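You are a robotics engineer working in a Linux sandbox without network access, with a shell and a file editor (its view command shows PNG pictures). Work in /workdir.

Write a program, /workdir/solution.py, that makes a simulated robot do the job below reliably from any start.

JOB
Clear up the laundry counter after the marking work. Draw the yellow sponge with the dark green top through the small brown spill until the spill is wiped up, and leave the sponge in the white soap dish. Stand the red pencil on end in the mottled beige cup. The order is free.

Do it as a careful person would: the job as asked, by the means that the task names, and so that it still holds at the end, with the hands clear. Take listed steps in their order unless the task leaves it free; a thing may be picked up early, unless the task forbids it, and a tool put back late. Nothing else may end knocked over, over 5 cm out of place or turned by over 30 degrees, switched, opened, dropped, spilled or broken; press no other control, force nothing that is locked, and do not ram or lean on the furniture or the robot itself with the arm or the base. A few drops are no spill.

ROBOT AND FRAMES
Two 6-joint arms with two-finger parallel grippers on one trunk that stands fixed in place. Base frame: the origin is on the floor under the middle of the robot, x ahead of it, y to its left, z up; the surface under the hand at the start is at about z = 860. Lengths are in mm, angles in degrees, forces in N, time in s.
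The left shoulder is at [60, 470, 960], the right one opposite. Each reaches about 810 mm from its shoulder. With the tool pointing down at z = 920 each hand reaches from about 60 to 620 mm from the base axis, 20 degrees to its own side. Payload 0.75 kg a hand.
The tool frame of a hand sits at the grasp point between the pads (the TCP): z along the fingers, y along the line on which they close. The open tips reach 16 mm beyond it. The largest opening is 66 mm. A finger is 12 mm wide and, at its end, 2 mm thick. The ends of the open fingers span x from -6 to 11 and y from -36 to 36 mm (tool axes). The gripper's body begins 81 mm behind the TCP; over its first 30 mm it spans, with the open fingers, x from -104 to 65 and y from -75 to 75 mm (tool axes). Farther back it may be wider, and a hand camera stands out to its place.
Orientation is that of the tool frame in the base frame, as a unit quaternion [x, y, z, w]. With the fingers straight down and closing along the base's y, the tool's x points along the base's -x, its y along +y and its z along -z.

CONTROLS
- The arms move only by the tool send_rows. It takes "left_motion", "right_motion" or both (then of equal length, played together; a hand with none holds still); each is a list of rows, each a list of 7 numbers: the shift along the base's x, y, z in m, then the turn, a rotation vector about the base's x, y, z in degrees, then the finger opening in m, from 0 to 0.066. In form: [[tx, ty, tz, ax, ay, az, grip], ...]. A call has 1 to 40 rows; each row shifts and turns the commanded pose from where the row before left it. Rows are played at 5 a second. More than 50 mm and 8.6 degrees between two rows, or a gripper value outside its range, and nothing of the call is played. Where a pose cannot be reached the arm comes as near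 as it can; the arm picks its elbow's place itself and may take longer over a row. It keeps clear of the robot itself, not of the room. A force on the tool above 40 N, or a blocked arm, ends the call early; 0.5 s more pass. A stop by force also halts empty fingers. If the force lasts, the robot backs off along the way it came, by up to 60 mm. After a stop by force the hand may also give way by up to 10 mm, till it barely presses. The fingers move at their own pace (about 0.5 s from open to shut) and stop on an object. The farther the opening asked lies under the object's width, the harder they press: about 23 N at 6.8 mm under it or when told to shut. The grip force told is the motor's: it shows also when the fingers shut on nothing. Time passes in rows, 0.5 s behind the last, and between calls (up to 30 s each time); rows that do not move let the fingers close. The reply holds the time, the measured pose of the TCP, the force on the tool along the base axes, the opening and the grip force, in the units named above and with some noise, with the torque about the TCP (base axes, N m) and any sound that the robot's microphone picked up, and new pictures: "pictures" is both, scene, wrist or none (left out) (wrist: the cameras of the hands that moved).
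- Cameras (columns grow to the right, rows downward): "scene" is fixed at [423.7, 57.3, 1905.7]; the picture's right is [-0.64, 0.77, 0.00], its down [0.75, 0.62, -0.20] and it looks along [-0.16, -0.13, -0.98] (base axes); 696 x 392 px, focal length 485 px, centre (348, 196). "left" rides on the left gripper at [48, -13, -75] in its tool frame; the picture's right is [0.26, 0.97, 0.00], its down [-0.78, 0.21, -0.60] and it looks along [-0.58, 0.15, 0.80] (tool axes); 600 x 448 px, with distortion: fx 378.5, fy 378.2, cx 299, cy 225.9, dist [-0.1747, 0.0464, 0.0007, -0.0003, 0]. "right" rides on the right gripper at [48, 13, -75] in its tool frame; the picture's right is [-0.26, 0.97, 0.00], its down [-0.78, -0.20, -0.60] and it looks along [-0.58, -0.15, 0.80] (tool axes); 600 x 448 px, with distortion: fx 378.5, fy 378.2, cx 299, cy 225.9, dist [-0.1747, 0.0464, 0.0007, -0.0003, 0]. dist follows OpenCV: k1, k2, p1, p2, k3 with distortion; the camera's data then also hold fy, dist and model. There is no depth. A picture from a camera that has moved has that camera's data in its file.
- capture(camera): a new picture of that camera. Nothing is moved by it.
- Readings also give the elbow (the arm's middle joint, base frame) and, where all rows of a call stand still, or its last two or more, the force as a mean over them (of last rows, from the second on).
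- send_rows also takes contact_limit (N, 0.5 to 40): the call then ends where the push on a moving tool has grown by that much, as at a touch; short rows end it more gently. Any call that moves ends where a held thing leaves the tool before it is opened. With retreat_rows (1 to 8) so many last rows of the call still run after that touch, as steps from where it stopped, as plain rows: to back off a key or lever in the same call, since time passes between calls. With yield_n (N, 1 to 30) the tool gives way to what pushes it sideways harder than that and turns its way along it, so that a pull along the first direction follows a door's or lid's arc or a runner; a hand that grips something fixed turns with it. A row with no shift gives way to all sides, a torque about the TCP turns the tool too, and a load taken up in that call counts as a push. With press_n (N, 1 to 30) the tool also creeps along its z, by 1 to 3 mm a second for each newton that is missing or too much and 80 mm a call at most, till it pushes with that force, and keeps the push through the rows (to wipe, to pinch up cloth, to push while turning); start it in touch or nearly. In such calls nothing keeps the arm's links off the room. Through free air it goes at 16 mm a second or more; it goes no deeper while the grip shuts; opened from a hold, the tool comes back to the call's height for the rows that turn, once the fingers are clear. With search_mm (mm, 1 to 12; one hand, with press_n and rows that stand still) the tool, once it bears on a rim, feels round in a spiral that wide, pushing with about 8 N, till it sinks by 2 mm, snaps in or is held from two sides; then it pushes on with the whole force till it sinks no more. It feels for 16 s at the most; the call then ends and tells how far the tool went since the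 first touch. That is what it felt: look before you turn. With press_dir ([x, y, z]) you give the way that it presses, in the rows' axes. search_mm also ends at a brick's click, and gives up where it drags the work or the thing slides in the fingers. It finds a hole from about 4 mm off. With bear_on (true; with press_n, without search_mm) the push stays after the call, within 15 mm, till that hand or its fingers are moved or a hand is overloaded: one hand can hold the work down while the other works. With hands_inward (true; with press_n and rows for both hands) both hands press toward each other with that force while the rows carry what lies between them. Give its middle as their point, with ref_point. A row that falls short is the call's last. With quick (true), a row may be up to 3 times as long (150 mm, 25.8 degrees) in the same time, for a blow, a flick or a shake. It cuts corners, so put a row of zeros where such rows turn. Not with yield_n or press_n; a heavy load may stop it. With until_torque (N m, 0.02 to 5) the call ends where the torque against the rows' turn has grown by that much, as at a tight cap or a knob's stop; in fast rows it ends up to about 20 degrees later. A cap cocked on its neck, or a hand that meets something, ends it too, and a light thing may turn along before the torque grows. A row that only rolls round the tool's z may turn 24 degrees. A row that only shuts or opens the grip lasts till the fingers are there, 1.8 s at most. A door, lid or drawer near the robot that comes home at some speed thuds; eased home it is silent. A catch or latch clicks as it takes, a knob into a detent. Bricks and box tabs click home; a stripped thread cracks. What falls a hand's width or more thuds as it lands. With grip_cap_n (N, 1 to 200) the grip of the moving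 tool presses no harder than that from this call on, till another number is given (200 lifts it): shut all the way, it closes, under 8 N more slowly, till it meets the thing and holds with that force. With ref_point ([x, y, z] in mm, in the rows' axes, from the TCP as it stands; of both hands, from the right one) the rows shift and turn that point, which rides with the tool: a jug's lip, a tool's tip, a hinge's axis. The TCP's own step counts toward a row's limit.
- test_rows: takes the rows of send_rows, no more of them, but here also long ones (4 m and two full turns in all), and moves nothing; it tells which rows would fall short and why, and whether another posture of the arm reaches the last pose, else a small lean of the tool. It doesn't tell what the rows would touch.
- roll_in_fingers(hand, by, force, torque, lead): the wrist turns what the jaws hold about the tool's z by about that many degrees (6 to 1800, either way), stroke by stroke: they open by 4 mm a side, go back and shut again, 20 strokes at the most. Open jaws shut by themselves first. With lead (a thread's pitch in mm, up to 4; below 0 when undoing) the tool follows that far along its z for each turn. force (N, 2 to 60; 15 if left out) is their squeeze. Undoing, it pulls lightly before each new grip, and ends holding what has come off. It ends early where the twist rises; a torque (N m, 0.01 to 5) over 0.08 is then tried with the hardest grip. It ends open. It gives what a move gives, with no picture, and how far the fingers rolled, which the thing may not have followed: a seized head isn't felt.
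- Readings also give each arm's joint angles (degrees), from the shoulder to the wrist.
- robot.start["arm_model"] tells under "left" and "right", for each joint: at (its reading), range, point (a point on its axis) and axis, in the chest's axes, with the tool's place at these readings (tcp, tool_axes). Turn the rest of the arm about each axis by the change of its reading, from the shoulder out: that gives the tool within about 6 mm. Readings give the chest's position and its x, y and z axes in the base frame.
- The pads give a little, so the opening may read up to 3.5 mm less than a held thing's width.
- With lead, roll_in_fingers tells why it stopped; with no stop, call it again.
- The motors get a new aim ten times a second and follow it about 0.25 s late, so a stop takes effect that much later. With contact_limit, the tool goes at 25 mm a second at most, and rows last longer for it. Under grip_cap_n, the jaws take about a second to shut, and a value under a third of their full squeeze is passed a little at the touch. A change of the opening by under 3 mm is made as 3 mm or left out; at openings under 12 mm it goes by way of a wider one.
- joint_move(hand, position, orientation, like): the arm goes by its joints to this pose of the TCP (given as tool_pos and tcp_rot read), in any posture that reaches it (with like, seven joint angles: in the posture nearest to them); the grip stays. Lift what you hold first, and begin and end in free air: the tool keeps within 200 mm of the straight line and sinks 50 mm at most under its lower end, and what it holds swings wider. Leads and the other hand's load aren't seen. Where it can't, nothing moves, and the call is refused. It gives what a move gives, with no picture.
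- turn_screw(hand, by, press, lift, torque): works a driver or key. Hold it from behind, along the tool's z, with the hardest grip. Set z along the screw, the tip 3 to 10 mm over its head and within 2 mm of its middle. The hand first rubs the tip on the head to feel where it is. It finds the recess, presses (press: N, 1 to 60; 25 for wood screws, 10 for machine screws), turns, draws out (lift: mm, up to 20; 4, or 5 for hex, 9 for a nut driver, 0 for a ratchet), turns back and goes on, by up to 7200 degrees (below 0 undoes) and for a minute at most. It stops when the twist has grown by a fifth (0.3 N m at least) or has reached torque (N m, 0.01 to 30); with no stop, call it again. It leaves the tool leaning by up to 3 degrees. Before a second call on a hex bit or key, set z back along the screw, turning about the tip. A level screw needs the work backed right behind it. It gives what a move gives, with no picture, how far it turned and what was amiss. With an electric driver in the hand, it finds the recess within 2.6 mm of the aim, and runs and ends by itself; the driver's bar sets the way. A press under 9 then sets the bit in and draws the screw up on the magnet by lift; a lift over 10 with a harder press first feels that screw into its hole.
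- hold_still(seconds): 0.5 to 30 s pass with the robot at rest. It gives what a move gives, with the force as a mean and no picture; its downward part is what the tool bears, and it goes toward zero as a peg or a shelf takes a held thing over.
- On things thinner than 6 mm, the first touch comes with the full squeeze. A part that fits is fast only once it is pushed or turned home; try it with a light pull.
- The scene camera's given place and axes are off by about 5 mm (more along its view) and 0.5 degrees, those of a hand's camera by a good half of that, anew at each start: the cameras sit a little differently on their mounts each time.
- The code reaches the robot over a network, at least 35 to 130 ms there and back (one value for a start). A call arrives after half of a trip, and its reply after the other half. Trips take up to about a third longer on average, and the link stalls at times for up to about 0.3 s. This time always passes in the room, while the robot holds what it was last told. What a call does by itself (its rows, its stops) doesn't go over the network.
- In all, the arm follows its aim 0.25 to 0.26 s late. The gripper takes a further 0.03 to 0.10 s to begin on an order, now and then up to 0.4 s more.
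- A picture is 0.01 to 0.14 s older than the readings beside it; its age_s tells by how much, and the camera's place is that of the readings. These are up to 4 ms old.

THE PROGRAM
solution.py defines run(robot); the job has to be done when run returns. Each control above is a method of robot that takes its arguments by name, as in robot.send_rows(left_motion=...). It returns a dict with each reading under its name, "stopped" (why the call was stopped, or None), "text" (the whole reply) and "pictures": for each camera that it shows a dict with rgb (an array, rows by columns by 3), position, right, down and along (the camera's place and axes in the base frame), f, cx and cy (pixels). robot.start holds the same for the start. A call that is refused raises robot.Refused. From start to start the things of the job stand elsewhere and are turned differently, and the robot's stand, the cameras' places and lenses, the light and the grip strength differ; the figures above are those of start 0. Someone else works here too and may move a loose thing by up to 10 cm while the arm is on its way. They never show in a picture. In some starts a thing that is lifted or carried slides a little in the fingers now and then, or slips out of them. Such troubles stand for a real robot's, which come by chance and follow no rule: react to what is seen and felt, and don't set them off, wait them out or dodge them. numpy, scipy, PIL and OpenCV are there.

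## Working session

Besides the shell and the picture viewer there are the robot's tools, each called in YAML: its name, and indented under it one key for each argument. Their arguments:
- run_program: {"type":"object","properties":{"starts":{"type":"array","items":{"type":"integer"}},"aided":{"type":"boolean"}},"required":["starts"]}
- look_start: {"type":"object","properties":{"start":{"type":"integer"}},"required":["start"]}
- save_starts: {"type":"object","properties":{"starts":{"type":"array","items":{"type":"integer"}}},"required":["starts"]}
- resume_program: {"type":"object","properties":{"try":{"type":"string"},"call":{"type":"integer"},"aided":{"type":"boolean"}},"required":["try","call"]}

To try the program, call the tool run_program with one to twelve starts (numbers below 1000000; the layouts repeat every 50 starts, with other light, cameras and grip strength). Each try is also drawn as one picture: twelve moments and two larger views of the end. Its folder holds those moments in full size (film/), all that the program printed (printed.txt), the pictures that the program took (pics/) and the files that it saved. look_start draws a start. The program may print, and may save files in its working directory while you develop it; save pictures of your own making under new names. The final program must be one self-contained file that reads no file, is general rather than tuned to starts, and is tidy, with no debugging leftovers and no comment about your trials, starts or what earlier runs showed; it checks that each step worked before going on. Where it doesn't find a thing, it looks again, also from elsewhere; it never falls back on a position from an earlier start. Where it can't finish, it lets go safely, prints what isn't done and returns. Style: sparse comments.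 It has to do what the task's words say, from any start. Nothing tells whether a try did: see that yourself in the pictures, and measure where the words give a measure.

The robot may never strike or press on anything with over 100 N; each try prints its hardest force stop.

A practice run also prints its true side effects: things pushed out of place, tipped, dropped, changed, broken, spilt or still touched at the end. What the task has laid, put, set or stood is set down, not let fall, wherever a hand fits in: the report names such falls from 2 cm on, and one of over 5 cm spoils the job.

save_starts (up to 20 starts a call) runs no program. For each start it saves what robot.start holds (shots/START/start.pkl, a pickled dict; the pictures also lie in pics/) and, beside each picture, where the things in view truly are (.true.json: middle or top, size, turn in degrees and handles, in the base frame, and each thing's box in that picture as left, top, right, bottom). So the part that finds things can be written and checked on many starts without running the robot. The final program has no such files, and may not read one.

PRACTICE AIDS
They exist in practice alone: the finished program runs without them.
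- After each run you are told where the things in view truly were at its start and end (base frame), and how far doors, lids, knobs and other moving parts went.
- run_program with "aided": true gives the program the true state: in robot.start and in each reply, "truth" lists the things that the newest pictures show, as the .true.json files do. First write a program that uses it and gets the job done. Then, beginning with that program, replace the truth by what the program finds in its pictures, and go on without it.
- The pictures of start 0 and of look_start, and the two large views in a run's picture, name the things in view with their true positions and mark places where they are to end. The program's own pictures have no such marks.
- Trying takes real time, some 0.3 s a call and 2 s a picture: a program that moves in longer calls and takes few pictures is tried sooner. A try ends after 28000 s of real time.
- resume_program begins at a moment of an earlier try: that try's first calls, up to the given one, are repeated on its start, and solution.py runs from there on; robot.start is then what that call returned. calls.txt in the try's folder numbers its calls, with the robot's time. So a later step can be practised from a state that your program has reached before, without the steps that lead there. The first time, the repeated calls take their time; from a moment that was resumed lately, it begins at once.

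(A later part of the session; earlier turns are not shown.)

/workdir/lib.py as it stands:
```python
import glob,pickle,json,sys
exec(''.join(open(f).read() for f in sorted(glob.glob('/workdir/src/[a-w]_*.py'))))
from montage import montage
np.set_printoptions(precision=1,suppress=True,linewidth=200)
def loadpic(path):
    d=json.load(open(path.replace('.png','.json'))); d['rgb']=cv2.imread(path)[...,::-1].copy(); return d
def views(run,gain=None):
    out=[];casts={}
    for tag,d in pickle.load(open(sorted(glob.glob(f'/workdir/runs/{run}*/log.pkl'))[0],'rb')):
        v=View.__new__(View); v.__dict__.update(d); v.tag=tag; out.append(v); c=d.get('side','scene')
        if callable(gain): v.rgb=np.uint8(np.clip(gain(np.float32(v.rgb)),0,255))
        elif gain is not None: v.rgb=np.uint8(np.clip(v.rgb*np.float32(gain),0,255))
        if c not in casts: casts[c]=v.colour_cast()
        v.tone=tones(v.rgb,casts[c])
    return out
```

```bash
cd /workdir && cat src/d_hand.py src/f_counter.py
```

```text
ARM, WRIST = 604.0, 200.0  # from the shoulder to the wrist, and from there to the grasp point
STRETCH = 575.0  # in a straighter arm the joints' friction alone may read as an overload
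LEAST_BEND = 12.0
FINGERTIP = np.array([8.0, 0.0, TIP])
SOFTNESS = np.array([0.3, 0.4, 0.15, 1.5, 0.6, 0.0])  # degrees per N m, for each joint
FRICTION = np.array([[-0.4, -3.3, -2.1, -0.1, -0.3, 0], [0.4, 1.8, 1.6, 0.1, 0.3, 0]])  # N m
FRICTION_PER_MM = np.array([[0, -0.006, 0, 0, 0, 0], [0, 0.002, 0, 0, 0, 0]])


class Trouble(Exception):
    """A step did not go as planned."""


def finger_outline(view, rot, pos):
    """Points on the silhouette of the open fingertips in a hand's picture, and points just outside."""
    front, back, outer = np.array([[8.1, 33, TIP], [-1.6, 33, TIP], [8.1, 35.4, TIP]])
    edges = ((outer + [5.9, 11.5, -28], outer), (front, back), (back, back + [-10.1, 2.8, -28]))
    steps = np.linspace(0.1, 0.9, 12)[:, None]
    points, outside = [], []
    for side in (1, -1):
        for start, end in edges:
            uv = view.project((start + (end - start) * steps) * [1, side, 1], rot, pos)
            along = (uv[-1] - uv[0]) / np.linalg.norm(uv[-1] - uv[0])
            points.append(uv)
            outside.append(uv + side * np.array([-along[1], along[0]]))
    return np.vstack(points), np.vstack(outside)


def block(xs, ys, zs):
    """Points that fill a box."""
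    axes = [np.linspace(low, high, int((high - low) / 28) + 2) for low, high in (xs, ys, zs)]
    return np.stack(np.meshgrid(*axes), -1).reshape(-1, 3)


BODY = np.vstack([block((-28, 28), (-76, 76), (-108, -81)), block((38, 66), (-26, 26), (-98, -68)),
                  block((-120, -40), (-26, 26), (-140, -90)), block((-45, 45), (-45, 45), (-245, -130))])


def fingers(opening):
    sections = (((-2, 8), (0, 3), TIP), ((-7, 11), (0, 8), 2), ((-12, 14), (0, 14), -12), ((-28, 28), (0, 27), -42))
    return np.array([(x, side * (opening / 2 + y), z)
                     for xs, ys, z in sections for x in xs for y in ys for side in (1, -1)])


def hull(pos, rot, opening, load=()):
    """Points all over the gripper and what it holds."""
    return pos + np.vstack([BODY, fingers(opening), *load]) @ rot.T


class Hand:
    def __init__(self, robot, side, readings):
        self.robot, self.side, self.readings = robot, side, readings
        self.kin = Kinematics(robot.start["arm_model"][side], np.array(robot.start["chest position"]))
        self.shoulder = self.kin.points[1]
        self.grip, self.load, self.most_stretch = OPEN, [], STRETCH
        self.tilt, self.lift = np.eye(3), 0.0  # how the hand truly lies against its readings
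        self.lens = View(robot.start["pictures"][side])
        self.cast = self.lens.colour_cast()
        self.eye_rot, self.eye_pos = self.rot.T @ self.lens.rot, (self.lens.pos - self.pos) @ self.rot

    def read(self, name):
        return np.array(self.readings[f"{self.side}_{name}"], float)

    @property
    def pos(self):
        return self.read("tool_pos") + self.lift * UP

    @property
    def rot(self):
        return self.tilt @ Rotation.from_quat(self.read("tcp_rot")).as_matrix()

    def solve(self, pos, rot, joints):
        return self.kin.inverse(pos - self.lift * UP, self.tilt.T @ rot, joints)

    @property
    def joints(self):
        rough = self.read("joint angles")[self.kin.used]
        fine = self.solve(self.pos, self.rot, rough)
        return rough if fine is None else fine

    @property
    def width(self):
        return float(self.read("gripper_width"))

    @property
    def holds(self):
        return self.read("gripper_force") > 1.5 and self.width > 3

    def outward(self, pos):
        return heading(np.asarray(pos)[:2] - self.shoulder[:2])

    def posture(self, pos, rot):
        """The joint angles for a pose with the elbow up and the wrist bent forward, or None."""
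        wrist = pos - WRIST * rot[:, 2]
        span = wrist - self.shoulder
        if np.linalg.norm(span) > ARM - 7:
            return None
        slope = np.degrees(np.arctan2(np.hypot(*span[:2]), span[2]))
        bend = np.degrees(np.arccos(np.linalg.norm(span) / ARM))
        rest = attitude(self.outward(wrist), 180 - slope - bend).T @ rot
        sign = self.kin.axes[0, 2]
        return self.solve(pos, rot, [sign * self.outward(wrist), slope - bend - 11, 2 * bend + 11,
                                     sign * heading(rest[:, 2]), np.degrees(np.arccos(np.clip(rest[2, 2], -1, 1))),
                                     sign * heading(rest[2] * [-1, 1, 0])])

    def stretch(self, pos, rot):
        return np.linalg.norm(pos - WRIST * rot[:, 2] - self.shoulder)

    def bend(self, pos, rot, extra=0.0):
        """The wrist's bend in a pose; zero where that is out of reach."""
        joints = self.posture(pos, rot) if self.stretch(pos, rot) <= self.most_stretch + extra else None
        return joints[4] if self.kin.margin(joints) > 2 else 0.0

    def reaches(self, pos, rot):
        return self.bend(pos, rot) > LEAST_BEND

    def lean_to_reach(self, pos, rot, pivot, most=40):
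        """The least outward lean about pivot that brings a pose within reach, and that pose; or None."""
        for lean in range(0, most + 1, 4):
            swing = turn(-lean * toward(self.outward(pivot) + 90))
            pose = pivot + swing @ (pos - pivot), swing @ rot
            if self.reaches(*pose):
                return lean, pose
        return None

    def above(self, pos, rot, rise):
        for back in (0.0, 0.2, 0.5):
            place = pos + rise * (UP - back * toward(self.outward(pos)))
            found = self.lean_to_reach(place, rot, place)
            if found:
                return found[1]
        raise Trouble("a place is out of reach")

    def sweep(self, postures):
        """Poses on the way through postures, with the joints turning evenly."""
        poses = []
        for start, end in zip([self.joints] + postures, postures):
            speeds = [self.kin.forward(joints)[2] @ (end - start) for joints in np.linspace(start, end, 5)]
            count = max(max(np.linalg.norm(s[:3]) / 30, np.linalg.norm(s[3:]) / 6, 1) for s in speeds)
            for joints in np.linspace(start, end, int(np.ceil(count)) + 1)[1:]:
                pos, rot, _ = self.kin.forward(joints)
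                poses.append((pos + self.lift * UP, self.tilt @ rot))
        return poses

    def line(self, stops, step):
        """Poses on the straight way through stops."""
        poses = []
        for (pos, rot), (next_pos, next_rot) in zip([(self.pos, self.rot)] + stops, stops):
            spin = turn_of(next_rot @ rot.T)
            count = int(max(np.linalg.norm(next_pos - pos) / step, np.linalg.norm(spin) / 6)) + 1
            poses += [(pos + (next_pos - pos) * k, turn(spin * k) @ rot) for k in np.arange(1, count + 1) / count]
        return poses

    def strain(self):
        """How far each joint trails its command, and how far it does so when sliding back or forth."""
        tcp, rot, jacobian = self.kin.forward(self.joints)
        force, lever = self.read("ft_force"), WRIST * rot[:, 2]
        torque = np.degrees(jacobian[:3]).T @ force + jacobian[3:].T @ (
            1000 * self.read("wrist_torque") - np.cross(lever, force))
        stretch = np.linalg.norm((tcp - lever - self.shoulder)[:2]) - 390
        return -torque / 1000 * SOFTNESS, *((FRICTION + stretch * FRICTION_PER_MM) * SOFTNESS)

    def rows_for(self, poses):
        """Rows through as many poses as one call takes, each joint led by its friction."""
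        rows, joints, (lag, low, high) = [], self.joints, self.strain()
        pos, rot, _ = self.kin.forward(joints + lag)
        for count, pose in enumerate(poses, 1):
            last, joints = joints, self.solve(*pose, joints)
            if joints is None:
                raise Trouble("a pose is out of reach")
            step = joints - last
            edge = np.where(step > 0, np.maximum(lag, high), np.minimum(lag, low))
            lag = lag + (edge - lag) * np.minimum(np.abs(step) / 0.15, 1)
            next_pos, next_rot, _ = self.kin.forward(joints + lag)
            shift, spin = next_pos - pos, turn_of(next_rot @ rot.T)
            parts = int(max(np.linalg.norm(shift) / 48, np.linalg.norm(spin) / 8.3)) + 1
            rows += [[*(shift / 1000 / parts), *(spin / parts), self.grip / 1000]] * parts
            pos, rot = next_pos, next_rot
            if len(rows) > 34:
                break
        return rows[:40], count

    def play(self, poses):
        """Move through poses; the reason for an early stop, or None."""
        for _ in range(12):
            rows, count = self.rows_for(poses)
            stopped = self.send(rows)
            if stopped and ("left the tool" not in stopped or self.load and not self.holds):
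                return stopped
            if stopped:  # soft foam sets that stop off without leaving the fingers
                count = np.argmin([np.linalg.norm(pos - self.pos) + 3 * np.linalg.norm(turn_of(rot @ self.rot.T))
                                   for pos, rot in poses[:count]])
            poses = poses[count:]
            if not poses:
                return None
        return "the move did not come to its end"

    def send(self, rows, **options):
        try:
            reply = self.robot.send_rows(**{f"{self.side}_motion": np.array(rows, float).tolist()}, **options)
        except self.robot.Refused as refusal:
            raise Trouble(f"a move was refused ({refusal})") from refusal
        self.readings.update(reply)
        if "passed its limit" in (reply["stopped"] or "") and self.stretch(self.pos, self.rot) > STRETCH - 20:
            self.most_stretch = max(self.most_stretch - 6, STRETCH - 24)
        return reply["stopped"]

    def rest(self, rows=1, rise=0.0, **options):
        self.send([[0, 0, rise / rows / 1000, 0, 0, 0, self.grip / 1000]] * rows, **options)

    def go(self, pos, rot=None, step=30.0):
        return self.play(self.line([(pos, self.rot if rot is None else rot)], step))

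    def settle(self, pos, rot, tolerance=1.5, tries=6):
        """Work off what the joints' friction and sag leave of a move."""
        for _ in range(tries):
            if np.linalg.norm(pos - self.pos) < tolerance and np.linalg.norm(turn_of(rot @ self.rot.T)) < 1.5:
                break
            self.go(pos, rot)

    def touch_down(self, pos, rot):
        """Aim a little under a surface; the soft joints make a light touch of that."""
        self.settle(*self.above(pos, rot, 20), tolerance=2.5, tries=3)
        for beyond in (8, 14, 20, 26):
            self.go(pos - beyond * UP, rot, step=6)
            short = self.pos[2] - pos[2] + beyond
            ease = short - (4.5 if self.read("ft_force")[2] > 20 else 8)
            if ease > 2:
                self.rest(rise=ease)
            if short > 4:
                return
        raise Trouble("the fingers did not touch down")

    def set_grip(self, opening, rows=2):
        self.grip = float(opening)
        self.rest(rows)

    def look(self):
        self.rest(pictures="wrist")
        eye = self.rot @ self.eye_rot, self.pos + self.rot @ self.eye_pos
        view = View(self.readings["pictures"][self.side], self.cast, *eye)
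        view.free = self.past_fingers(self.width)
        return view

    def sees(self, points, pos, rot, margin):
        """Whether the camera would show all points from a pose, and nearly all past the open fingers."""
        uv = self.lens.project(points, rot @ self.eye_rot, pos + rot @ self.eye_pos)
        inside = (uv > margin).all() and (uv < np.array(self.lens.rgb.shape[1::-1]) - margin).all()
        return inside and sample(self.past_fingers(OPEN), uv[None]).mean() > 0.85

    def adopt(self, sighting, top):
        """Correct the hand's tilt and height by a thing known to lie level at top, and return that thing."""
        fix = turn(-sighting.tilt)
        centre = self.pos + fix @ (sighting.centre - self.pos)
        self.tilt, self.lift = fix @ self.tilt, self.lift + top - centre[2]
        return Thing(centre, sighting.yaw)

    def past_fingers(self, opening):
        free = np.full(self.lens.rgb.shape[:2], 255, np.uint8)
        blade = [(8.1, 0, TIP), (-1.6, 0, TIP), (8.1, 2.4, TIP), (19, 24, -36), (19, 0, -36), (-21, 0, -36)]
        root = [(x, y, z) for x in (-28, 28) for y in (0, 27) for z in (-38, -50)]
        for side in (1, -1):
            for corners in (np.array(blade), np.array(root)):
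                points = np.vstack([corners * k + corner * (1 - k) for corner in corners for k in (0.25, 0.5, 1)])
                uv = self.lens.project((points + [0, opening / 2, 0]) * [1, side, 1], self.eye_rot, self.eye_pos)
                cv2.fillConvexPoly(free, cv2.convexHull(np.int32(uv)), 0)
        return np.float32(cv2.erode(free, np.ones((9, 9))) > 0)

    def hide(self, view):
        """Mark what this arm covers in another camera's picture."""
        wrist, elbow = self.pos - WRIST * self.rot[:, 2], self.read("elbow")
        cube = block((-45, 45), (-45, 45), (-45, 45))
        parts = (hull(self.pos, self.rot, self.width, self.load), np.vstack([wrist + cube, elbow + cube]),
                 np.vstack([elbow + cube, self.shoulder + cube]))
        for points in parts:
            cv2.fillConvexPoly(view.free, cv2.convexHull(np.int32(view.project(points))), 0)

    def calibrate(self, views):
        """Find where the camera sits from the open fingertips, the only dark thing common to all views."""
        view = views[0]
        dark = ramp(np.max([v.rgb.max(2) for v in views], 0).astype(np.float32), 170, 30)
        soft = cv2.GaussianBlur(dark, (0, 0), 2)

        def contrast(pos):
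            uv, outside = finger_outline(view, self.eye_rot, pos)
            normals = 4 * (outside - uv)
            return (sample(soft, (uv - normals)[None]) - sample(soft, (uv + normals)[None])).mean()

        shifts = np.arange(-9, 9.1, 1.5)
        rough = max((self.eye_pos + self.eye_rot @ [a, b, 0] for a in shifts for b in shifts), key=contrast)
        x, share, _ = fit_outline(
            lambda x: finger_outline(view, self.eye_rot @ turn(x[3:]), rough + x[:3]), np.zeros(6),
            [4, 4, 4, 0.3, 0.3, 0.3], [(dark, reach) for reach in (10, 5, 3)], np.ones_like(dark))
        if share > 0.6:
            self.eye_pos, self.eye_rot = rough + x[:3], self.eye_rot @ turn(x[3:])


FINDERS = {"sponge": find_sponge, "dish": find_dish, "pencil": find_pencil, "cup": find_cup}
SOLIDS = {"sponge": (SPONGE, SPONGE_TOP), "dish": (DISH, DISH_TOP), "cup": ((CUP_RADIUS,) * 3, CUP_TOP),
          "pencil": ((PENCIL_HALF, PENCIL_RADIUS, 0.0), TABLE + 2 * PENCIL_RADIUS)}
CLUTTER_TOP = TABLE + 130
LOOKOUTS = [(-10, 340, 4), (-10, 200, 4), (-10, 50, 4), (90, 30, 12), (90, 160, 12), (90, 290, 12),
            (190, 290, 16), (190, 170, 16), (170, 60, 18)]  # beyond the counter's edge, to the side, and pitch


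def distance_from(mask):
    """Signed distance in mm."""
    if not mask.any():
        return np.full(mask.shape, 999.0)
    return CELL * (ndimage.distance_transform_edt(~mask) - ndimage.distance_transform_edt(mask))


class Counter:
    """What lies where, and how the hands get about between it."""

    def __init__(self, robot):
        self.robot, readings = robot, dict(robot.start)
        self.left, self.right = (Hand(robot, side, readings) for side in ("left", "right"))
        self.cast = View(robot.start["pictures"]["scene"]).colour_cast()
        self.things, self.origins, self.view, self.spill = {}, {}, None, None
        self.glimpsed = np.zeros((3, *GRID.shape[:2]), bool)  # the ground as the hands saw it
        self.clutter = self.walls = self.covered = distance_from(self.glimpsed[0])
        self.front = CORNER[0]

    @property
    def area(self):
        return region() & (GRID[..., 0] > self.front - 4)

    def home(self, hand):
        """Out of the scene camera's way; over the counter with a load."""
        x, z = (self.front + 110, 1030) if hand.load else (hand.shoulder[0] + 170, 1130)
        return np.array([x, hand.shoulder[1], z]), attitude(0)

    def get_ready(self):
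        glimpses = []
        for hand in (self.left, self.right):
            views, (pos, rot) = [hand.look()], self.home(hand)
            for stop in ((hand.pos + pos) / 2 + [40, 0, 0], pos):
                hand.go(stop, rot)
                views.append(hand.look())
            hand.calibrate(views)
            glimpses += views
        self.survey()
        self.origins = {name: copy.copy(thing) for name, thing in self.things.items() if thing}
        self.glimpsed = np.any([self.ground(view, 25) for view in glimpses], 0)

    def picture(self):
        view = View(self.robot.capture(camera="scene")["pictures"]["scene"], self.cast)
        self.left.hide(view)
        self.right.hide(view)
        return view

    def survey(self):
        """Note the things of the job and all else that stands on the counter."""
        for hand in (self.right, self.left):
            if np.linalg.norm(hand.pos - self.home(hand)[0]) > 20:
                self.park(hand)
        self.view = self.picture()
        self.things = {name: finder(self.view, self.area) for name, finder in FINDERS.items()}
        if not self.left.load and not self.right.load:
            self.map_clutter(self.view)

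    def ground(self, view, margin):
        """Three maps: what a view shows, what of it is neither wood nor the job's, and what of that is not flat."""
        tone = view.tone
        wood, seen = from_above(view, wooden(tone), TABLE)
        flat = np.maximum(brown(tone), ramp(tone[..., 0], -0.2, -0.4) * ramp(tone[..., 1], -0.1, 0.1))
        other = seen - wood
        for name, thing in self.things.items():
            if thing:
                shape, top = SOLIDS[name]
                for z in (TABLE, top):
                    spots = view.pos[:2] + (GRID - view.pos[:2]) * (view.pos[2] - z) / (view.pos[2] - TABLE)
                    other[box_distance(thing.local(spots), shape) < margin] = 0
        return np.array([seen, other, other - from_above(view, flat, TABLE)[0]]) > 0.5

    def map_clutter(self, view):
        """At the back, what is unseen or runs off the map counts as a wall; all other things as lower."""
        maps = self.ground(view, 8)
        seen, covered, raised = np.where(maps[0], maps, self.glimpsed)
        self.front = GRID[np.argmax((maps[0] & ~covered)[:, np.abs(GRID[0, :, 1]) < 330].mean(1) > 0.55), 0, 0]
        raised = ndimage.binary_opening(raised & (GRID[..., 0] > self.front + 20), iterations=6)
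        back = GRID[..., 0] > self.front + 250
        unseen = ndimage.binary_opening(~seen, iterations=6) & back
        walls = ndimage.binary_propagation(unseen | raised & back & (np.abs(GRID[..., 1]) > 470),
                                           mask=(unseen | raised) & back)
        self.covered = distance_from(ndimage.binary_opening(covered | ~seen, iterations=3))
        self.clutter, self.walls = distance_from(raised), distance_from(walls)

    def search(self, finder):
        """Look once more from above, and then along the counter with the free hands."""
        found = finder(self.picture(), self.area)
        for hand in (self.right, self.left):
            if found is None and not hand.load:
                for ahead, aside, pitch in LOOKOUTS:
                    pos = np.array([self.front + ahead, np.copysign(aside, hand.shoulder[1]), 1060])
                    self.travel(hand, *hand.above(pos, attitude(0, pitch), 0))
                    found = finder(hand.look(), self.area)
                    if found is not None:
                        break
                self.park(hand)
        return found

    def find(self, name):
        self.things[name] = self.things[name] or self.search(FINDERS[name])
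        if not self.things[name]:
            raise Trouble(f"the {name} is nowhere to be seen")
        return self.things[name]

    def shift_all(self, shift):
        """Take up the scene camera's error, which is much the same all over the counter."""
        if np.linalg.norm(shift) < 25:
            for thing in filter(None, self.things.values()):
                thing.xy = thing.xy + shift

    def gap(self, points, skip=()):
        """The least distance of points from the things on the counter."""
        cells = cells_of(points)
        gaps = [self.walls[cells], np.maximum(self.clutter[cells], points[:, 2] - CLUTTER_TOP)]
        for name, thing in self.things.items():
            if thing and name not in skip:
                shape, top = SOLIDS[name]
                gaps.append(np.maximum(box_distance(thing.local(points), shape), points[:, 2] - top - thing.raised))
        return float(np.min(gaps))

    def travel(self, hand, pos, rot, skip=()):
        """Take a hand to a pose by the lowest way that is clear."""
        def room(pose):
            points = hull(*pose, hand.grip, hand.load)
            return min(self.gap(points, skip), points[:, 2].min() - TABLE)

        goal = hand.posture(pos, rot)
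        if goal is None:
            raise Trouble("a place is out of reach")
        if hull(hand.pos, hand.rot, hand.grip, hand.load)[:, 2].min() < TABLE + 10:
            hand.go(*hand.above(hand.pos, hand.rot, 30), step=10)
        enough, ways = min(25, room((hand.pos, hand.rot)) - 3, room((pos, rot)) - 3), []
        for rise in (0, 30, 60, 100, 150):
            z = min(hand.pos[2], pos[2]) + rise
            stops = [hand.lean_to_reach(at(end, z), spin, at(end, z))
                     for end, spin in ((hand.pos, hand.rot), (pos, rot)) if end[2] < z]
            way = hand.sweep([hand.posture(*stop[1]) for stop in stops if stop] + [goal])
            ways.append((min(map(room, way)), way))
            if ways[-1][0] >= enough:
                break
        if hand.play(max(ways, key=first)[1]):
            raise Trouble("the arm was stopped on its way")

    def park(self, hand):
        hand.grip = hand.grip if hand.load else OPEN
        self.travel(hand, *self.home(hand))

    def withdraw(self, hand):
        """Take an empty hand up from whatever it is near."""
        if hand.pos[2] < CUP_TOP + 50:
            hand.go(*hand.above(hand.pos, hand.rot, 45), step=10)
        hand.set_grip(OPEN)

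    def vantage(self, hand, points, pos, rot, margin):
        """Look from the nearest place behind or above a pose from which the hand's camera shows all points."""
        yaw, best = yaw_pitch(rot)[0], (np.inf, None)
        for rise in (0, 25, 50, 90):
            for back in range(5, 260, 15):
                found = hand.lean_to_reach(pos + rise * UP - back * toward(yaw), rot, points.mean(0))
                if found and hand.sees(points, *found[1], margin):
                    gap = min(self.gap(hull(*found[1], OPEN)), found[1][0][2] - pos[2] + 25)
                    cost = np.hypot(rise, back) + 3 * found[0] + 6 * max(0, 25 - gap)
                    best = min(best, (cost, found[1]), key=first)
                    break
        if best[1] is None:
            raise Trouble("there is no place to look from")
        self.travel(hand, *best[1])
        return hand.look()

    def poke(self, hand, spot, way, distance, yaw):
        """Push with the nearly shut fingertips against the sponge's side at spot, with a heading near yaw."""
        opening, best, skip = 14.0, (np.inf, None), ("sponge", "dish")
        for swing in range(-90, 91, 30):
            for pitch in (30, 10):
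                rot = attitude(yaw + swing, pitch)
                found = hand.lean_to_reach(spot + distance * way - TIP * rot[:, 2], rot, spot + distance * way, 32)
                if found:
                    rot = found[1][1]
                    points = fingers(opening) @ rot.T
                    points = points[points[:, 2] < points[:, 2].min() + 26]
                    tips = points[:8]
                    flare = (points @ way).max() - (tips @ way).max()
                    lead = tips.mean(0) + way * ((points @ way).max() - tips.mean(0) @ way)
                    pos = spot - at(lead, tips[:, 2].min())
                    gap = min(self.gap(hull(pos + k * way, rot, opening), skip) for k in (-8, distance))
                    cost = 2 * flare + np.ptp(tips[:, 2]) + 0.2 * found[0] + 2 * max(0, 15 - gap) + 0.06 * abs(swing)
                    best = min(best, (cost, (pos, rot)), key=first)
        if best[1] is None:
            raise Trouble("a place is out of reach")
        pos, rot = best[1]
        hand.grip = opening
        self.travel(hand, *hand.above(pos - 10 * way, rot, 60))
        hand.settle(*hand.above(pos - 10 * way, rot, 0), tolerance=2.5, tries=3)
        hand.go(*hand.above(pos + distance * way, rot, 0), step=4)
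        hand.play(hand.line([hand.above(pos - 6 * way, rot, rise) for rise in (3, 60)], 12))
        hand.set_grip(OPEN)
```

```bash
cd /workdir && cat src/g_sponge.py src/w_run.py
```

```text
DISH_FLOOR, DISH_INSIDE = TABLE + 4, np.array([51.0, 36.0])
SPONGE_HEIGHT = SPONGE_TOP - TABLE
SPONGE_BODY = block((-48, 48), (-33, 33), (-SPONGE_HEIGHT, 0))
SPONGE_CORNERS = np.array([[48.0, 33, 0], [-48, 33, 0], [-48, -33, 0], [48, -33, 0]])
PUSH, DRAG = 12.0, 3.0  # how far the first finger pushes the sponge aside, and how far that draws it back
FIRM, LIGHT = (16.0, 44.0), (13.0, 52.0)  # how far the fingertips go under the sponge's top, and their opening
DRAW, SWIVEL = 32.0, 14.0  # how far the dish may be slid and turned
PITCHES = {48: 10.0, 40: 1.0, 32: 0.0, 24: 2.0}  # with their costs: from 48 the camera sees the held sponge edge-on


def grip_on(pitch, depth):
    """The middle of the sponge's top and its axes, in the tool's frame."""
    rot = attitude(0, pitch)
    return FINGERTIP + rot.T @ [0, 0, depth], rot.T


def turned_from(usual, yaw):
    """What it costs to turn the hand from a heading at which it has looked: its errors turn with it."""
    return 0.0 if usual is None else 0.2 * abs(wrap(yaw - usual))


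def pitch_costs(depth, plan):
    return {pitch: min(plan(grip_on(pitch, depth))[0], 300) + cost for pitch, cost in PITCHES.items()}


class Sponge:
    """Takes, carries and sets down the sponge with the right hand."""

    def __init__(self, counter):
        self.counter, self.hand = counter, counter.right
        self.held = self.gripped = self.taken_from = self.level = None

    def accept(self, name, seen):
        """Note a thing as the hand has seen it, and with it the hand's own level."""
        top = SOLIDS[name][1]
        if not seen or abs(seen.centre[2] - top) > 28 or np.linalg.norm(seen.tilt) > 24:
            raise Trouble(f"the {name} is not where it was")
        self.counter.things[name] = self.hand.adopt(seen, top)
        return self.counter.things[name]

    def glance(self, name, yaw):
        (shape, top), thing = SOLIDS[name], self.counter.find(name)
        points = outline_of(thing, shape, (top, top - 12))
        view = self.counter.vantage(self.hand, points, at(thing.xy, TABLE + 115), attitude(yaw, 12), 50)
        return self.accept(name, (fit_sponge if name == "sponge" else fit_dish)(view, thing))

    def sight(self, name, pose, rise):
        """Look from afar, then from just over the pose in which the hand will work, for its errors change with it.

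        Returns the thing, and the first sight of it with the hand's pose and level."""
        hand, (close, leeway) = self.hand, (close_sponge, 50) if name == "sponge" else (close_dish, 25)
        yaw = yaw_pitch(pose(self.counter.find(name), None)[1])[0]
        thing = self.glance(name, yaw)
        overview = thing, (hand.pos, hand.rot), (hand.tilt, hand.lift)
        for _ in range(4):
            expected = at(thing.xy, SOLIDS[name][1])
            self.counter.travel(hand, *self.post(*hand.above(*pose(thing, yaw), rise)))
            seen = close(hand.look(), expected, turn([0, 0, thing.yaw]))
            thing = self.accept(name, seen)
            if np.linalg.norm(thing.xy - overview[0].xy) > leeway:
                break
            if np.linalg.norm(seen.centre - expected) < 8 and np.linalg.norm(seen.tilt) < 5:
                return thing, overview
        raise Trouble(f"the {name} is not where it was")

    def post(self, pos, rot):
        """A hand that points far forward steps back to see what lies under its fingers."""
        yaw, pitch = yaw_pitch(rot)
        for back in np.arange(2 * (pitch - 40), 0, -8):
            pose = pos - back * toward(yaw), rot
            if self.hand.reaches(*pose) and self.counter.gap(hull(*pose, OPEN), ("sponge", "dish")) > 15:
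                return pose
        return pos, rot

    def entry(self, sponge, yaw, pitch, side, depth, lean):
        """The fingers open no wider than the sponge: one goes down first and pushes it, then the other follows."""
        lower = OPEN / 2 * np.radians(lean)
        stages = [(9, -14, 18), (9, 9, 18), (4, 9, 18), (0, 9, 18), (-4, 9, 18)]
        stages += list(np.linspace(stages[-1], (-PUSH, 12 + lower, lean), 9)[1:])
        stages += [(-PUSH, deeper + lower, lean) for deeper in np.arange(depth, 12, -4)[::-1]]
        poses = []
        for out, deep, roll in stages:
            rot = turn(-side * roll * toward(yaw)) @ attitude(yaw, pitch)
            place = at(sponge.xy, SPONGE_TOP - deep) + side * (OPEN / 2 + out) * toward(yaw + 90)
            poses.append((place - rot @ (FINGERTIP + [0, side * OPEN / 2, 0]), rot))
        return poses

    def entry_cost(self, sponge, poses):
        poses = [poses[k] for k in (0, 1, 4, -1)]
        bend = min(self.hand.bend(*pose, extra=18) for pose in poses)
        if bend <= LEAST_BEND:
            return np.inf
        pos, rot = poses[-1]
        yaw, pushed = yaw_pitch(rot)[0], pos + rot @ FINGERTIP
        body = at(pushed, SPONGE_TOP) + SPONGE_BODY @ turn([0, 0, yaw]).T
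        gap = min(self.counter.gap(np.vstack([hull(*pose, OPEN), body]), ("sponge",)) for pose in poses)
        stretch = max(self.hand.stretch(*pose) for pose in poses)
        return (2 * max(0, 20 - gap) + 0.5 * max(0, self.counter.front + 50 - pushed[0]) + 2 * max(0, stretch - 565)
                + max(0, 28 - bend) + 0.1 * abs(wrap(yaw - self.hand.outward(sponge.xy))))

    def best_entry(self, sponge, depth, costs, usual=None):
        for lean in (0, 7, 13):
            options = [(costs[pitch] + turned_from(usual, yaw), self.entry(sponge, yaw, pitch, side, depth, lean))
                       for pitch in PITCHES for yaw in (sponge.yaw, sponge.yaw + 180) for side in (1, -1)]
            cost, poses = min(((cost + self.entry_cost(sponge, poses), poses) for cost, poses in options), key=first)
            if np.isfinite(cost):
                return poses
        raise Trouble("the sponge is out of reach")

    def take(self, depth, squeeze, costs, level=None):
        """Pick the sponge up; costs tells for each pitch of the fingers how badly it suits the work to come."""
        hand = self.hand
        if self.held:
            raise Trouble("the sponge is still in the hand")
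        sponge = self.sight("sponge", lambda guess, yaw: self.best_entry(guess, depth, costs, yaw)[-1], depth + 22)[0]
        poses = self.best_entry(sponge, depth, costs, yaw_pitch(hand.rot)[0])
        self.counter.travel(hand, *poses[0], ("sponge",))
        hand.settle(*poses[0], tolerance=2)
        hand.go(*poses[1], step=10)
        hand.settle(*poses[1], tolerance=2)
        hand.play(poses[2:])
        hand.settle(*poses[-1], tries=2)
        hand.set_grip(squeeze, 3)
        top, (yaw, pitch) = at(poses[-1][0] + poses[-1][1] @ FINGERTIP, SPONGE_TOP), yaw_pitch(hand.rot)
        self.gripped = (top - DRAG * toward(yaw) - hand.pos) @ hand.rot * [1, 0, 1], attitude(0, pitch).T
        self.hold(*self.gripped)
        self.taken_from, self.level = Thing(top, yaw), level or (hand.tilt, hand.lift)
        self.counter.things["sponge"] = None
        hand.go(*hand.above(hand.pos, hand.rot, 28))
        self.measure()
        return sponge

    def hold(self, centre, rot):
        self.held = centre, rot
        self.hand.load = [centre + SPONGE_BODY @ rot.T]

    def measure(self):
        """Check that the sponge is still held, and note how it sits."""
        hand, view = self.hand, self.look()
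        seen = fit_held(view, *self.placed(self.gripped))
        if seen:
            self.hold((seen.centre - hand.pos) @ hand.rot, hand.rot.T @ seen.rot)

    def look(self):
        view = self.hand.look()
        if not self.hand.holds:
            raise Trouble("the sponge left the fingers")
        return view

    def placed(self, held):
        return self.hand.pos + self.hand.rot @ held[0], self.hand.rot @ held[1]

    def sole_at(self, held, xy, z, yaw, most):
        """The lean, and the pose that puts the held sponge's lowest edge at height z; or None."""
        rot = turn([0, 0, yaw]) @ held[1].T
        found = self.hand.lean_to_reach(at(xy, z + SPONGE_HEIGHT) - rot @ held[0], rot, at(xy, z), most)
        if not found:
            return None
        lean, (pos, rot) = found
        lowest = (pos + (held[0] + SPONGE_BODY @ held[1].T) @ rot.T)[:, 2].min()
        pos = pos + (z - lowest) * UP
        return (lean, (pos, rot)) if (pos + BODY @ rot.T)[:, 2].min() > TABLE + 12 else None

    def let_go(self):
        """Open and rise; the sponge fills the whole opening, so see that it stays behind."""
        hand, held, (centre, spin) = self.hand, self.held, self.placed(self.held)
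        pos, rot = hand.pos, hand.rot
        self.held, hand.load = None, []
        hand.set_grip(OPEN, 3)
        for deeper in (3, 9, 0):
            hand.play(hand.line([hand.above(pos, rot, rise) for rise in (20, 48)], 5))
            if stays_behind(hand.look(), centre, spin):
                self.counter.things["sponge"] = Thing(centre, heading(spin[:, 0]))
                return
            hand.go(pos - deeper * UP, rot, step=8)
        hand.set_grip(LIGHT[1], 3)
        self.hold(*held)
        raise Trouble("the sponge clings to the fingers")

    def resting_pose(self):
        """The pose for setting the sponge on bare wood within easy reach, near where it lay."""
        counter, hand, place, spots, options = self.counter, self.hand, self.taken_from, [], []
        for shift in itertools.product(range(-140, 141, 20), repeat=2):
            for yaw in (place.yaw, hand.outward(place.xy + shift)):
                spot = Thing(place.xy + shift, yaw)
                points = outline_of(spot, SPONGE, [TABLE])
                gap = min(counter.gap(points), counter.covered[cells_of(points)].min())
                if counter.spill is not None:
                    gap = min(gap, box_distance(spot.local(counter.spill), SPONGE).min())
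                spots.append((0.1 * np.hypot(*shift) + 0.04 * abs(wrap(yaw - place.yaw)) + max(0, 25 - gap), spot))
        for cost, spot in sorted(spots, key=first)[:40]:
            found = self.sole_at(self.held, spot.xy, TABLE, spot.yaw, 12)
            if found:
                lean, pose = found
                gap = counter.gap(hull(*pose, OPEN))
                options.append((cost + 2 * lean + 2 * max(0, 20 - gap) + 0.3 * max(0, hand.stretch(*pose) - 530), pose))
        if not options:
            raise Trouble("the sponge cannot be set down")
        return min(options, key=first)[1]

    def put_back(self):
        hand = self.hand
        hand.tilt, hand.lift = self.level
        pose = self.resting_pose()
        self.counter.travel(hand, *hand.above(*pose, 28))
        hand.go(*pose, step=8)
        hand.settle(*pose, tolerance=2.5, tries=2)
        self.let_go()

    def topple(self):
        """Where the sponge has rolled onto its side, push it back onto its foam."""
        counter = self.counter
        upended = not (counter.things["sponge"] or self.held) and find_upended(counter.view, counter.area)
        if upended:
            spot, way = at(upended.xy, TABLE + 50), toward(upended.yaw)
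            if (spot + 50 * way)[0] < counter.front + 20:
                raise Trouble("the sponge stands on its side at the counter's edge")
            counter.poke(self.hand, spot - 32 * way, way, 56, self.hand.outward(spot))
            counter.survey()

    def dangles(self):
        """Whether the sponge hangs on an open finger; one that lies on the counter looks smaller from up here."""
        hand = self.hand
        hand.go(*hand.above(hand.pos, hand.rot, max(0, SPONGE_TOP + 120 - hand.pos[2])), step=10)
        return (deep_green(hand.look().tone) > 0.5).mean() > 0.1

    def recover(self):
        hand = self.hand
        if not (self.held and hand.holds):
            hand.set_grip(OPEN)
            self.counter.withdraw(hand)
            if not (self.held and self.dangles()):
                self.held, hand.load, hand.tilt, hand.lift = None, [], np.eye(3), 0.0
                return
        self.put_back()


class SpongeChore:
    def __init__(self, sponge):
        self.sponge, self.counter, self.hand = sponge, sponge.counter, sponge.hand

    def recover(self):
        self.sponge.recover()

    give_up = recover


class Wiping(SpongeChore):
    task = "wiping up the spill"
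    press, wet = 11.0, None

    def done(self):
        counter = self.counter
        if counter.spill is not None:
            self.wet = residue(counter.view, counter.spill)
            return not len(self.wet)
        counter.spill = find_spill(counter.view, counter.area)
        if counter.spill is None:
            counter.spill = counter.search(find_spill)
        if counter.spill is None:
            raise Trouble("the spill is nowhere to be seen")
        self.wet = counter.spill
        return False

    def strokes(self, spill, held, aside=0.0):
        """The cost, and the poses at both ends of a stroke across the spill with the sponge flat on the counter."""
        best, hand = (np.inf, None), self.hand
        body = [held[0] + SPONGE_BODY @ held[1].T]
        for swing in (0, 15, -15, 30, -30, 45, -45):
            yaw = hand.outward(spill.mean(0)) + swing
            local = Thing(spill.mean(0), yaw).local(spill)
            low, high = local.min(0), local.max(0)
            middle = at(spill.mean(0), TABLE) + toward(yaw) * ((low[0] + high[0]) / 2 + aside)
            cost, ends = 0.1 * abs(swing), []
            for side, edge in ((-1, low[1]), (1, high[1])):
                choices = []
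                for beyond in (36, 25, 12, 0, -12):
                    spot = middle + toward(yaw + 90) * (edge + side * beyond)
                    found = self.sponge.sole_at(held, spot, TABLE, yaw, 16)
                    if found:
                        gap = self.counter.gap(hull(*found[1], FIRM[1], body), ("sponge",))
                        price = 0.012 * (36 - beyond) ** 2 + 2 * max(0, 14 - gap) + 2 * found[0]
                        choices.append((price + 0.2 * max(0, hand.stretch(*found[1]) - 555), found[1]))
                price, pose = min(choices, key=first, default=(np.inf, None))
                cost, ends = cost + price, ends + [pose]
            best = min(best, (cost, ends), key=first)
        if best[1] is None and aside > -25:
            cost, ends = self.strokes(spill, held, aside - 10)
            return cost + 60, ends
        return best

    def pressed(self, pos, rot):
        """The aim under a pose that presses the sponge on; one that leans has to be pushed flat first."""
        hollow = (pos + rot @ self.sponge.held[0])[2] - SPONGE_TOP
        return pos - (self.press + 1.5 * hollow) * UP, rot

    def run(self):
        sponge, hand, spill = self.sponge, self.hand, self.wet
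        sponge.topple()
        listed = self.counter.find("sponge")
        seen = sponge.take(*FIRM, pitch_costs(FIRM[0], lambda held: self.strokes(spill, held)))
        if np.linalg.norm(seen.xy - listed.xy) < 25:
            spill = spill + seen.xy - listed.xy
        for aside in (-7, 7):
            ends = self.strokes(spill, sponge.held, aside)[1]
            if not ends:
                raise Trouble("the spill is out of reach")
            start, end = ends
            self.counter.travel(hand, *hand.above(*start, 25))
            hand.settle(*hand.above(*start, 10), tolerance=2.5, tries=3)
            low = [self.pressed(*pose) for pose in (start, end, start)]
            if hand.play(hand.line(low + [hand.above(*start, 28)], 12)):
                hand.go(*hand.above(hand.pos, hand.rot, 30))
                self.press -= 4
            sponge.measure()
        self.press = min(self.press + 6, 24)
        sponge.put_back()


class Stowing(SpongeChore):
    task = "leaving the sponge in the soap dish"
    seated, draws, glare = False, 0, 250.0  # glare: how much change in the picture is put down to the light
    dish = level = yaw = None

    def done(self):
        sponge = self.counter.things["sponge"]
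        self.seated = self.seated and bool(sponge) and rim_share(self.counter.view, sponge) > 0.35
        return self.seated

    def pose(self, dish, held, usual=None):
        """The cost and the pose for setting the held sponge into the dish, with a heading near usual if given."""
        best = (np.inf, None)
        for yaw in (dish.yaw, dish.yaw + 180):
            found = self.sponge.sole_at(held, dish.xy, DISH_FLOOR + 2, yaw, 32)
            if found:
                lean, (pos, rot) = found
                pos = pos - 0.1 * lean * toward(self.hand.outward(dish.xy))
                gap = self.counter.gap(hull(pos, rot, OPEN), ("sponge", "dish"))
                cost = lean + 2 * max(0, 20 - gap) + 0.03 * abs(wrap(yaw - self.hand.outward(dish.xy)))
                best = min(best, (cost + turned_from(usual, yaw), (pos, rot)), key=first)
        return best

    def reachable(self, *arguments):
        pose = self.pose(*arguments)[1]
        if not pose:
            raise Trouble("the dish is out of reach")
        return pose

    def uncover(self):
        """Take the sponge off a dish that it has missed."""
        things, sponge = self.counter.things, self.sponge
        dish = things["dish"] or self.dish
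        if box_distance(dish.local(outline_of(self.counter.find("sponge"), SPONGE, [TABLE])), DISH).min() < 6:
            things["dish"] = dish
            sponge.take(*FIRM, PITCHES, self.level)
            sponge.put_back()
            self.counter.survey()

    def too_far(self, dish):
        return not any(self.sponge.sole_at(grip_on(pitch, LIGHT[0]), dish.xy, DISH_FLOOR + 2, dish.yaw + half, 20)
                       for pitch in PITCHES for half in (0, 180))

    def astride(self, dish, pitch):
        """The pose with a fingertip on either side of the wall at the dish's near end."""
        out = self.hand.outward(dish.xy)
        rot = attitude(out + wrap(dish.yaw + 90 - out, 180), pitch)
        wall = at(dish.xy, DISH_FLOOR) - (DISH[0] - 2) * toward(out + wrap(dish.yaw - out, 180))
        return wall - 12 * toward(yaw_pitch(rot)[0]) - rot @ FINGERTIP, rot

    def draw_near(self):
        """Slide and turn the dish toward the arm, but keep it close to where it first stood."""
        hand, counter, listed = self.hand, self.counter, self.counter.find("dish")
        origin, out = counter.origins.get("dish", listed), hand.outward(listed.xy)
        away = listed.xy - DRAW * toward(out)[:2] - origin.xy
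        goal = Thing(origin.xy + away * DRAW / max(DRAW, np.linalg.norm(away)),
                     origin.yaw - np.clip(wrap(origin.yaw - out, 180), -SWIVEL, SWIVEL))
        pitches = [pitch for pitch in (32, 40, 48, 54)
                   if hand.bend(*self.astride(listed, pitch), extra=pitch - 36) > LEAST_BEND]
        if not pitches or counter.gap(outline_of(goal, DISH, [DISH_TOP]), ("dish", "sponge")) < 0:
            return
        dish = self.sponge.glance("dish", yaw_pitch(self.astride(listed, 0)[1])[0])
        (pos, rot), spin = self.astride(dish, pitches[0]), turn([0, 0, wrap(goal.yaw - dish.yaw, 180)])
        end = at(dish.xy + goal.xy - listed.xy, 0) + spin @ (pos - at(dish.xy, 0))
        hand.grip = PINCH
        counter.travel(hand, *hand.above(pos, rot, 35))
        hand.touch_down(pos, rot)
        hand.set_grip(0, 3)
        if 2 < hand.width < 8:
            hand.go(at(end, hand.pos[2] - 10), spin @ rot, step=6)
        hand.set_grip(PINCH, 3)
        hand.go(*hand.above(hand.pos, hand.rot, 45), step=10)

    def run(self):
        sponge, hand = self.sponge, self.hand
        sponge.topple()
        if self.dish:
            self.uncover()
        if self.draws < 2 and self.too_far(self.counter.find("dish")):
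            self.draws += 1
            self.draw_near()
            self.counter.survey()
        depth = LIGHT[0]
        costs = pitch_costs(depth, lambda held: self.pose(self.counter.find("dish"), held))
        pitch = yaw_pitch(sponge.best_entry(self.counter.find("sponge"), depth, costs)[-1][1])[1]
        dish, overview = sponge.sight("dish", lambda guess, yaw: self.reachable(guess, grip_on(pitch, depth), yaw), 22)
        self.dish, self.level, self.yaw = dish, (hand.tilt, hand.lift), yaw_pitch(hand.rot)[0]
        costs = pitch_costs(depth, lambda held: self.pose(dish, held, self.yaw))
        sponge.take(*LIGHT, {other: cost + 1.5 * abs(other - pitch) for other, cost in costs.items()})
        hand.tilt, hand.lift = self.level
        self.counter.travel(hand, *hand.above(*self.reachable(dish, sponge.held, self.yaw), 30))
        sponge.measure()
        self.confirm(dish)
        self.land(*self.reachable(dish, sponge.held, self.yaw))
        sponge.let_go()
        self.seat(*overview)
        self.seated = True

    def confirm(self, dish):
        """The held sponge hides the dish from the hand's camera, so see from above that it is still there."""
        if change_about(dish, self.counter.view, self.counter.picture()) > self.glare:
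            self.glare *= 5
            self.counter.survey()
            raise Trouble("the dish is not where it was")

    def land(self, pos, rot):
        """Lower the sponge; where the rim pushes it up in the fingers, lift it and move away from that side."""
        sponge, hand = self.sponge, self.hand
        for tries in range(5):
            hand.settle(*hand.above(pos, rot, 15), tolerance=1.2)
            free, (centre, spin) = sponge.look(), sponge.placed(sponge.held)
            hand.go(pos, rot, step=5)
            hand.settle(pos, rot, tries=2)
            rise, side = pushed_up(free, sponge.look(), centre, spin)
            if rise < 3 + tries or not side.any():
                return
            hand.go(*hand.above(pos, rot, 15), step=8)
            pos = pos - at(4 * spin @ side, 0)
        raise Trouble("the sponge does not go into the dish")

    def seat(self, dish, post, level):
        """From where the empty dish was seen, see that the sponge lies flat in it; push it off the rim if not."""
        hand = self.hand
        for tries in range(6):
            hand.tilt, hand.lift = level
            self.counter.travel(hand, *post)
            view = hand.look()
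            seen = fit_sponge(view, dish, SPONGE_TOP + 8, 10.0)
            if not seen or np.linalg.norm(seen.xy - dish.xy) > 40 or rim_share(view, dish) < 0.27:
                break
            tops = seen.centre + SPONGE_CORNERS @ seen.rot.T
            self.counter.things["sponge"], seen.raised = seen, tops[:, 2].max() - SPONGE_TOP
            if seen.raised < DISH_FLOOR - TABLE + 6.5:
                return
            hand.tilt, hand.lift = self.level
            self.nudge(tops - SPONGE_HEIGHT * seen.rot[:, 2] + at(self.dish.xy - dish.xy, 0), 8 + 2 * tries)
        raise Trouble("the sponge does not lie in the dish")

    def nudge(self, corners, beyond):
        dish, sides = self.dish, []
        for k in range(4):
            out = toward(dish.yaw + 90 * k)
            pair = corners[np.argsort(corners @ out)[2:]]
            over = (pair - at(dish.xy, 0)) @ out - DISH_INSIDE[k % 2]
            sides.append(((pair[:, 2] + 0.6 * np.clip(over, -4, 12)).mean(), k, out, pair, over))
        _, _, out, pair, over = max(sides)
        spot = pair.mean(0) + np.clip((over[0] - over[1]) / 12, -0.3, 0.3) * (pair[0] - pair[1])
        self.counter.poke(self.hand, at(spot, DISH_TOP + 9), -out, max(over.max(), 0) + beyond, self.yaw)


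def attempt(step, *arguments):
    """The step's result, or None where it ran into trouble or a picture could not be made sense of."""
    try:
        return step(*arguments) or False
    except (Trouble, ArithmeticError, ValueError, cv2.error) as trouble:
        print(f"Trouble: {trouble}.")


def see_to(chore, tries=6):
    """Work at a chore till a fresh look at the counter shows it done; else put down what is held."""
    for left in range(tries, -1, -1):
        done = None if attempt(chore.counter.survey) is None else attempt(chore.done)
        if done:
            return True
        if left and done is not None and attempt(chore.run) is None:
            attempt(chore.recover)
    attempt(chore.give_up)
    attempt(chore.counter.survey)
    return False


def run(robot):
    counter = Counter(robot)
    attempt(counter.get_ready)
    sponge = Sponge(counter)
    stowing = Stowing(sponge)
    done = {chore.task: see_to(chore) for chore in (Wiping(sponge), stowing, Standing(counter))}
    done[stowing.task] = done[stowing.task] and see_to(stowing)
    for task in done:
        print(f"{'Done' if done[task] else 'Not done'}: {task}.")
```

```bash
cd /workdir && cat runs/056_start42/notes.txt | tail -40; cat runs/056_start42/calls.txt | tail -52 | cut -c1-200; ls runs/056_start42/pics | tail
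```

```text
0 call 1 scene
>> Sponge recover call 1
1 call 6 g/recover/dangles right [ 349.5  -43.1 1011.5] [82. 32.] 66.0 0.1
>> Sponge put_back call 6
>> Sponge let_go call 9
2 call 12 put_back/g/let_go right [350.  -44.8 941.8] [82. 32.] 66.0 0.0
3 call 15 put_back/g/let_go right [349.1 -45.9 937.5] [81. 31.] 66.0 0.0
4 call 18 put_back/g/let_go right [349.5 -45.4 937.8] [82. 32.] 66.0 0.0
TROUBLE the sponge clings to the fingers
5 call 21 _run_code/<module>/run right [348.  -46.5 894.7] [81. 32.] 52.6 4.2
>> Sponge recover call 21
>> Sponge put_back call 21
>> Sponge let_go call 25
6 call 28 put_back/g/let_go right [350.4 -45.7 940.6] [82. 31.] 65.5 0.2
7 call 31 put_back/g/let_go right [349.6 -45.2 937.9] [82. 31.] 65.5 0.3
8 call 34 put_back/g/let_go right [349.  -44.6 935.2] [82. 31.] 65.5 0.0
   !! 36 [] stopped in row 1 (right hand): the held thing left the tool; the commanded pose is now the measured one
TROUBLE the sponge clings to the fingers
9 call 37 _run_code/<module>/run right [347.5 -47.2 892.8] [81. 32.] 51.8 3.9
>> Sponge recover call 37
>> Sponge put_back call 37
>> Sponge let_go call 41
10 call 44 put_back/g/let_go right [348.8 -44.3 938.9] [81. 32.] 65.8 0.0
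11 call 45 _run_code/<module>/run right [348.8 -44.  939.3] [81. 32.] 65.8 0.0
12 call 47 scene
44 71.9 s send_rows
45 73.2 s send_rows
46 73.2 s capture
47 73.3 s capture
48 73.4 s capture
49 73.5 s capture
50 77.5 s send_rows
51 79.0 s send_rows
52 80.0 s send_rows
53 81.5 s send_rows
54 82.3 s send_rows
55 83.9 s send_rows
56 85.5 s send_rows
57 86.2 s send_rows
58 87.4 s send_rows
59 89.9 s send_rows
60 90.7 s send_rows
61 92.7 s send_rows
62 95.2 s send_rows
63 96.0 s send_rows
64 98.0 s send_rows
65 100.9 s send_rows
66 101.7 s send_rows
67 103.5 s send_rows
68 105.0 s send_rows
69 105.8 s send_rows
70 107.4 s send_rows
71 108.1 s send_rows
72 109.5 s send_rows
73 110.2 s send_rows
74 111.6 s send_rows
75 114.3 s send_rows
76 115.1 s send_rows
77 117.1 s send_rows
78 119.9 s send_rows
79 120.6 s send_rows
80 122.6 s send_rows
81 125.6 s send_rows
82 126.3 s send_rows
83 128.1 s send_rows
84 129.5 s send_rows
85 130.4 s send_rows
86 132.0 s send_rows
87 132.8 s send_rows
88 134.1 s send_rows
89 134.9 s send_rows
90 136.2 s send_rows
91 139.0 s send_rows
92 139.8 s send_rows
93 140.6 s send_rows
94 145.2 s send_rows
95 145.2 s capture
102_right.json
102_right.png
106_right.json
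106_right.png
114_right.json
114_right.png
115_right.json
115_right.png
118_scene.json
118_scene.png
```

```bash
cd /workdir && python3 m.py 4 0.6 "056_start42:[0,1,2,3,4,5,6,7,8,10,11,12]" && cat m.py | head -30
```

```text
from lib import *
ims=[];L=[]
for a in sys.argv[3:]:
    run,_,sel=a.partition(':'); log=pickle.load(open(sorted(glob.glob(f'runs/{run}*/log.pkl'))[0],'rb'))
    for k in (eval(sel) if sel else range(len(log))):
        tag,d=log[k]; im=d['rgb'][...,::-1].copy()
        for u in d.get('dbg',[]): cv2.circle(im,tuple(np.int32(np.clip(u,-999,2000)*16)),24,(255,0,255),-1,16,4)
        ims.append(im); L.append(f'{run[-7:]} {k} {tag}')
montage(ims,'tmp/m.png',int(sys.argv[1]),float(sys.argv[2]),L)
```

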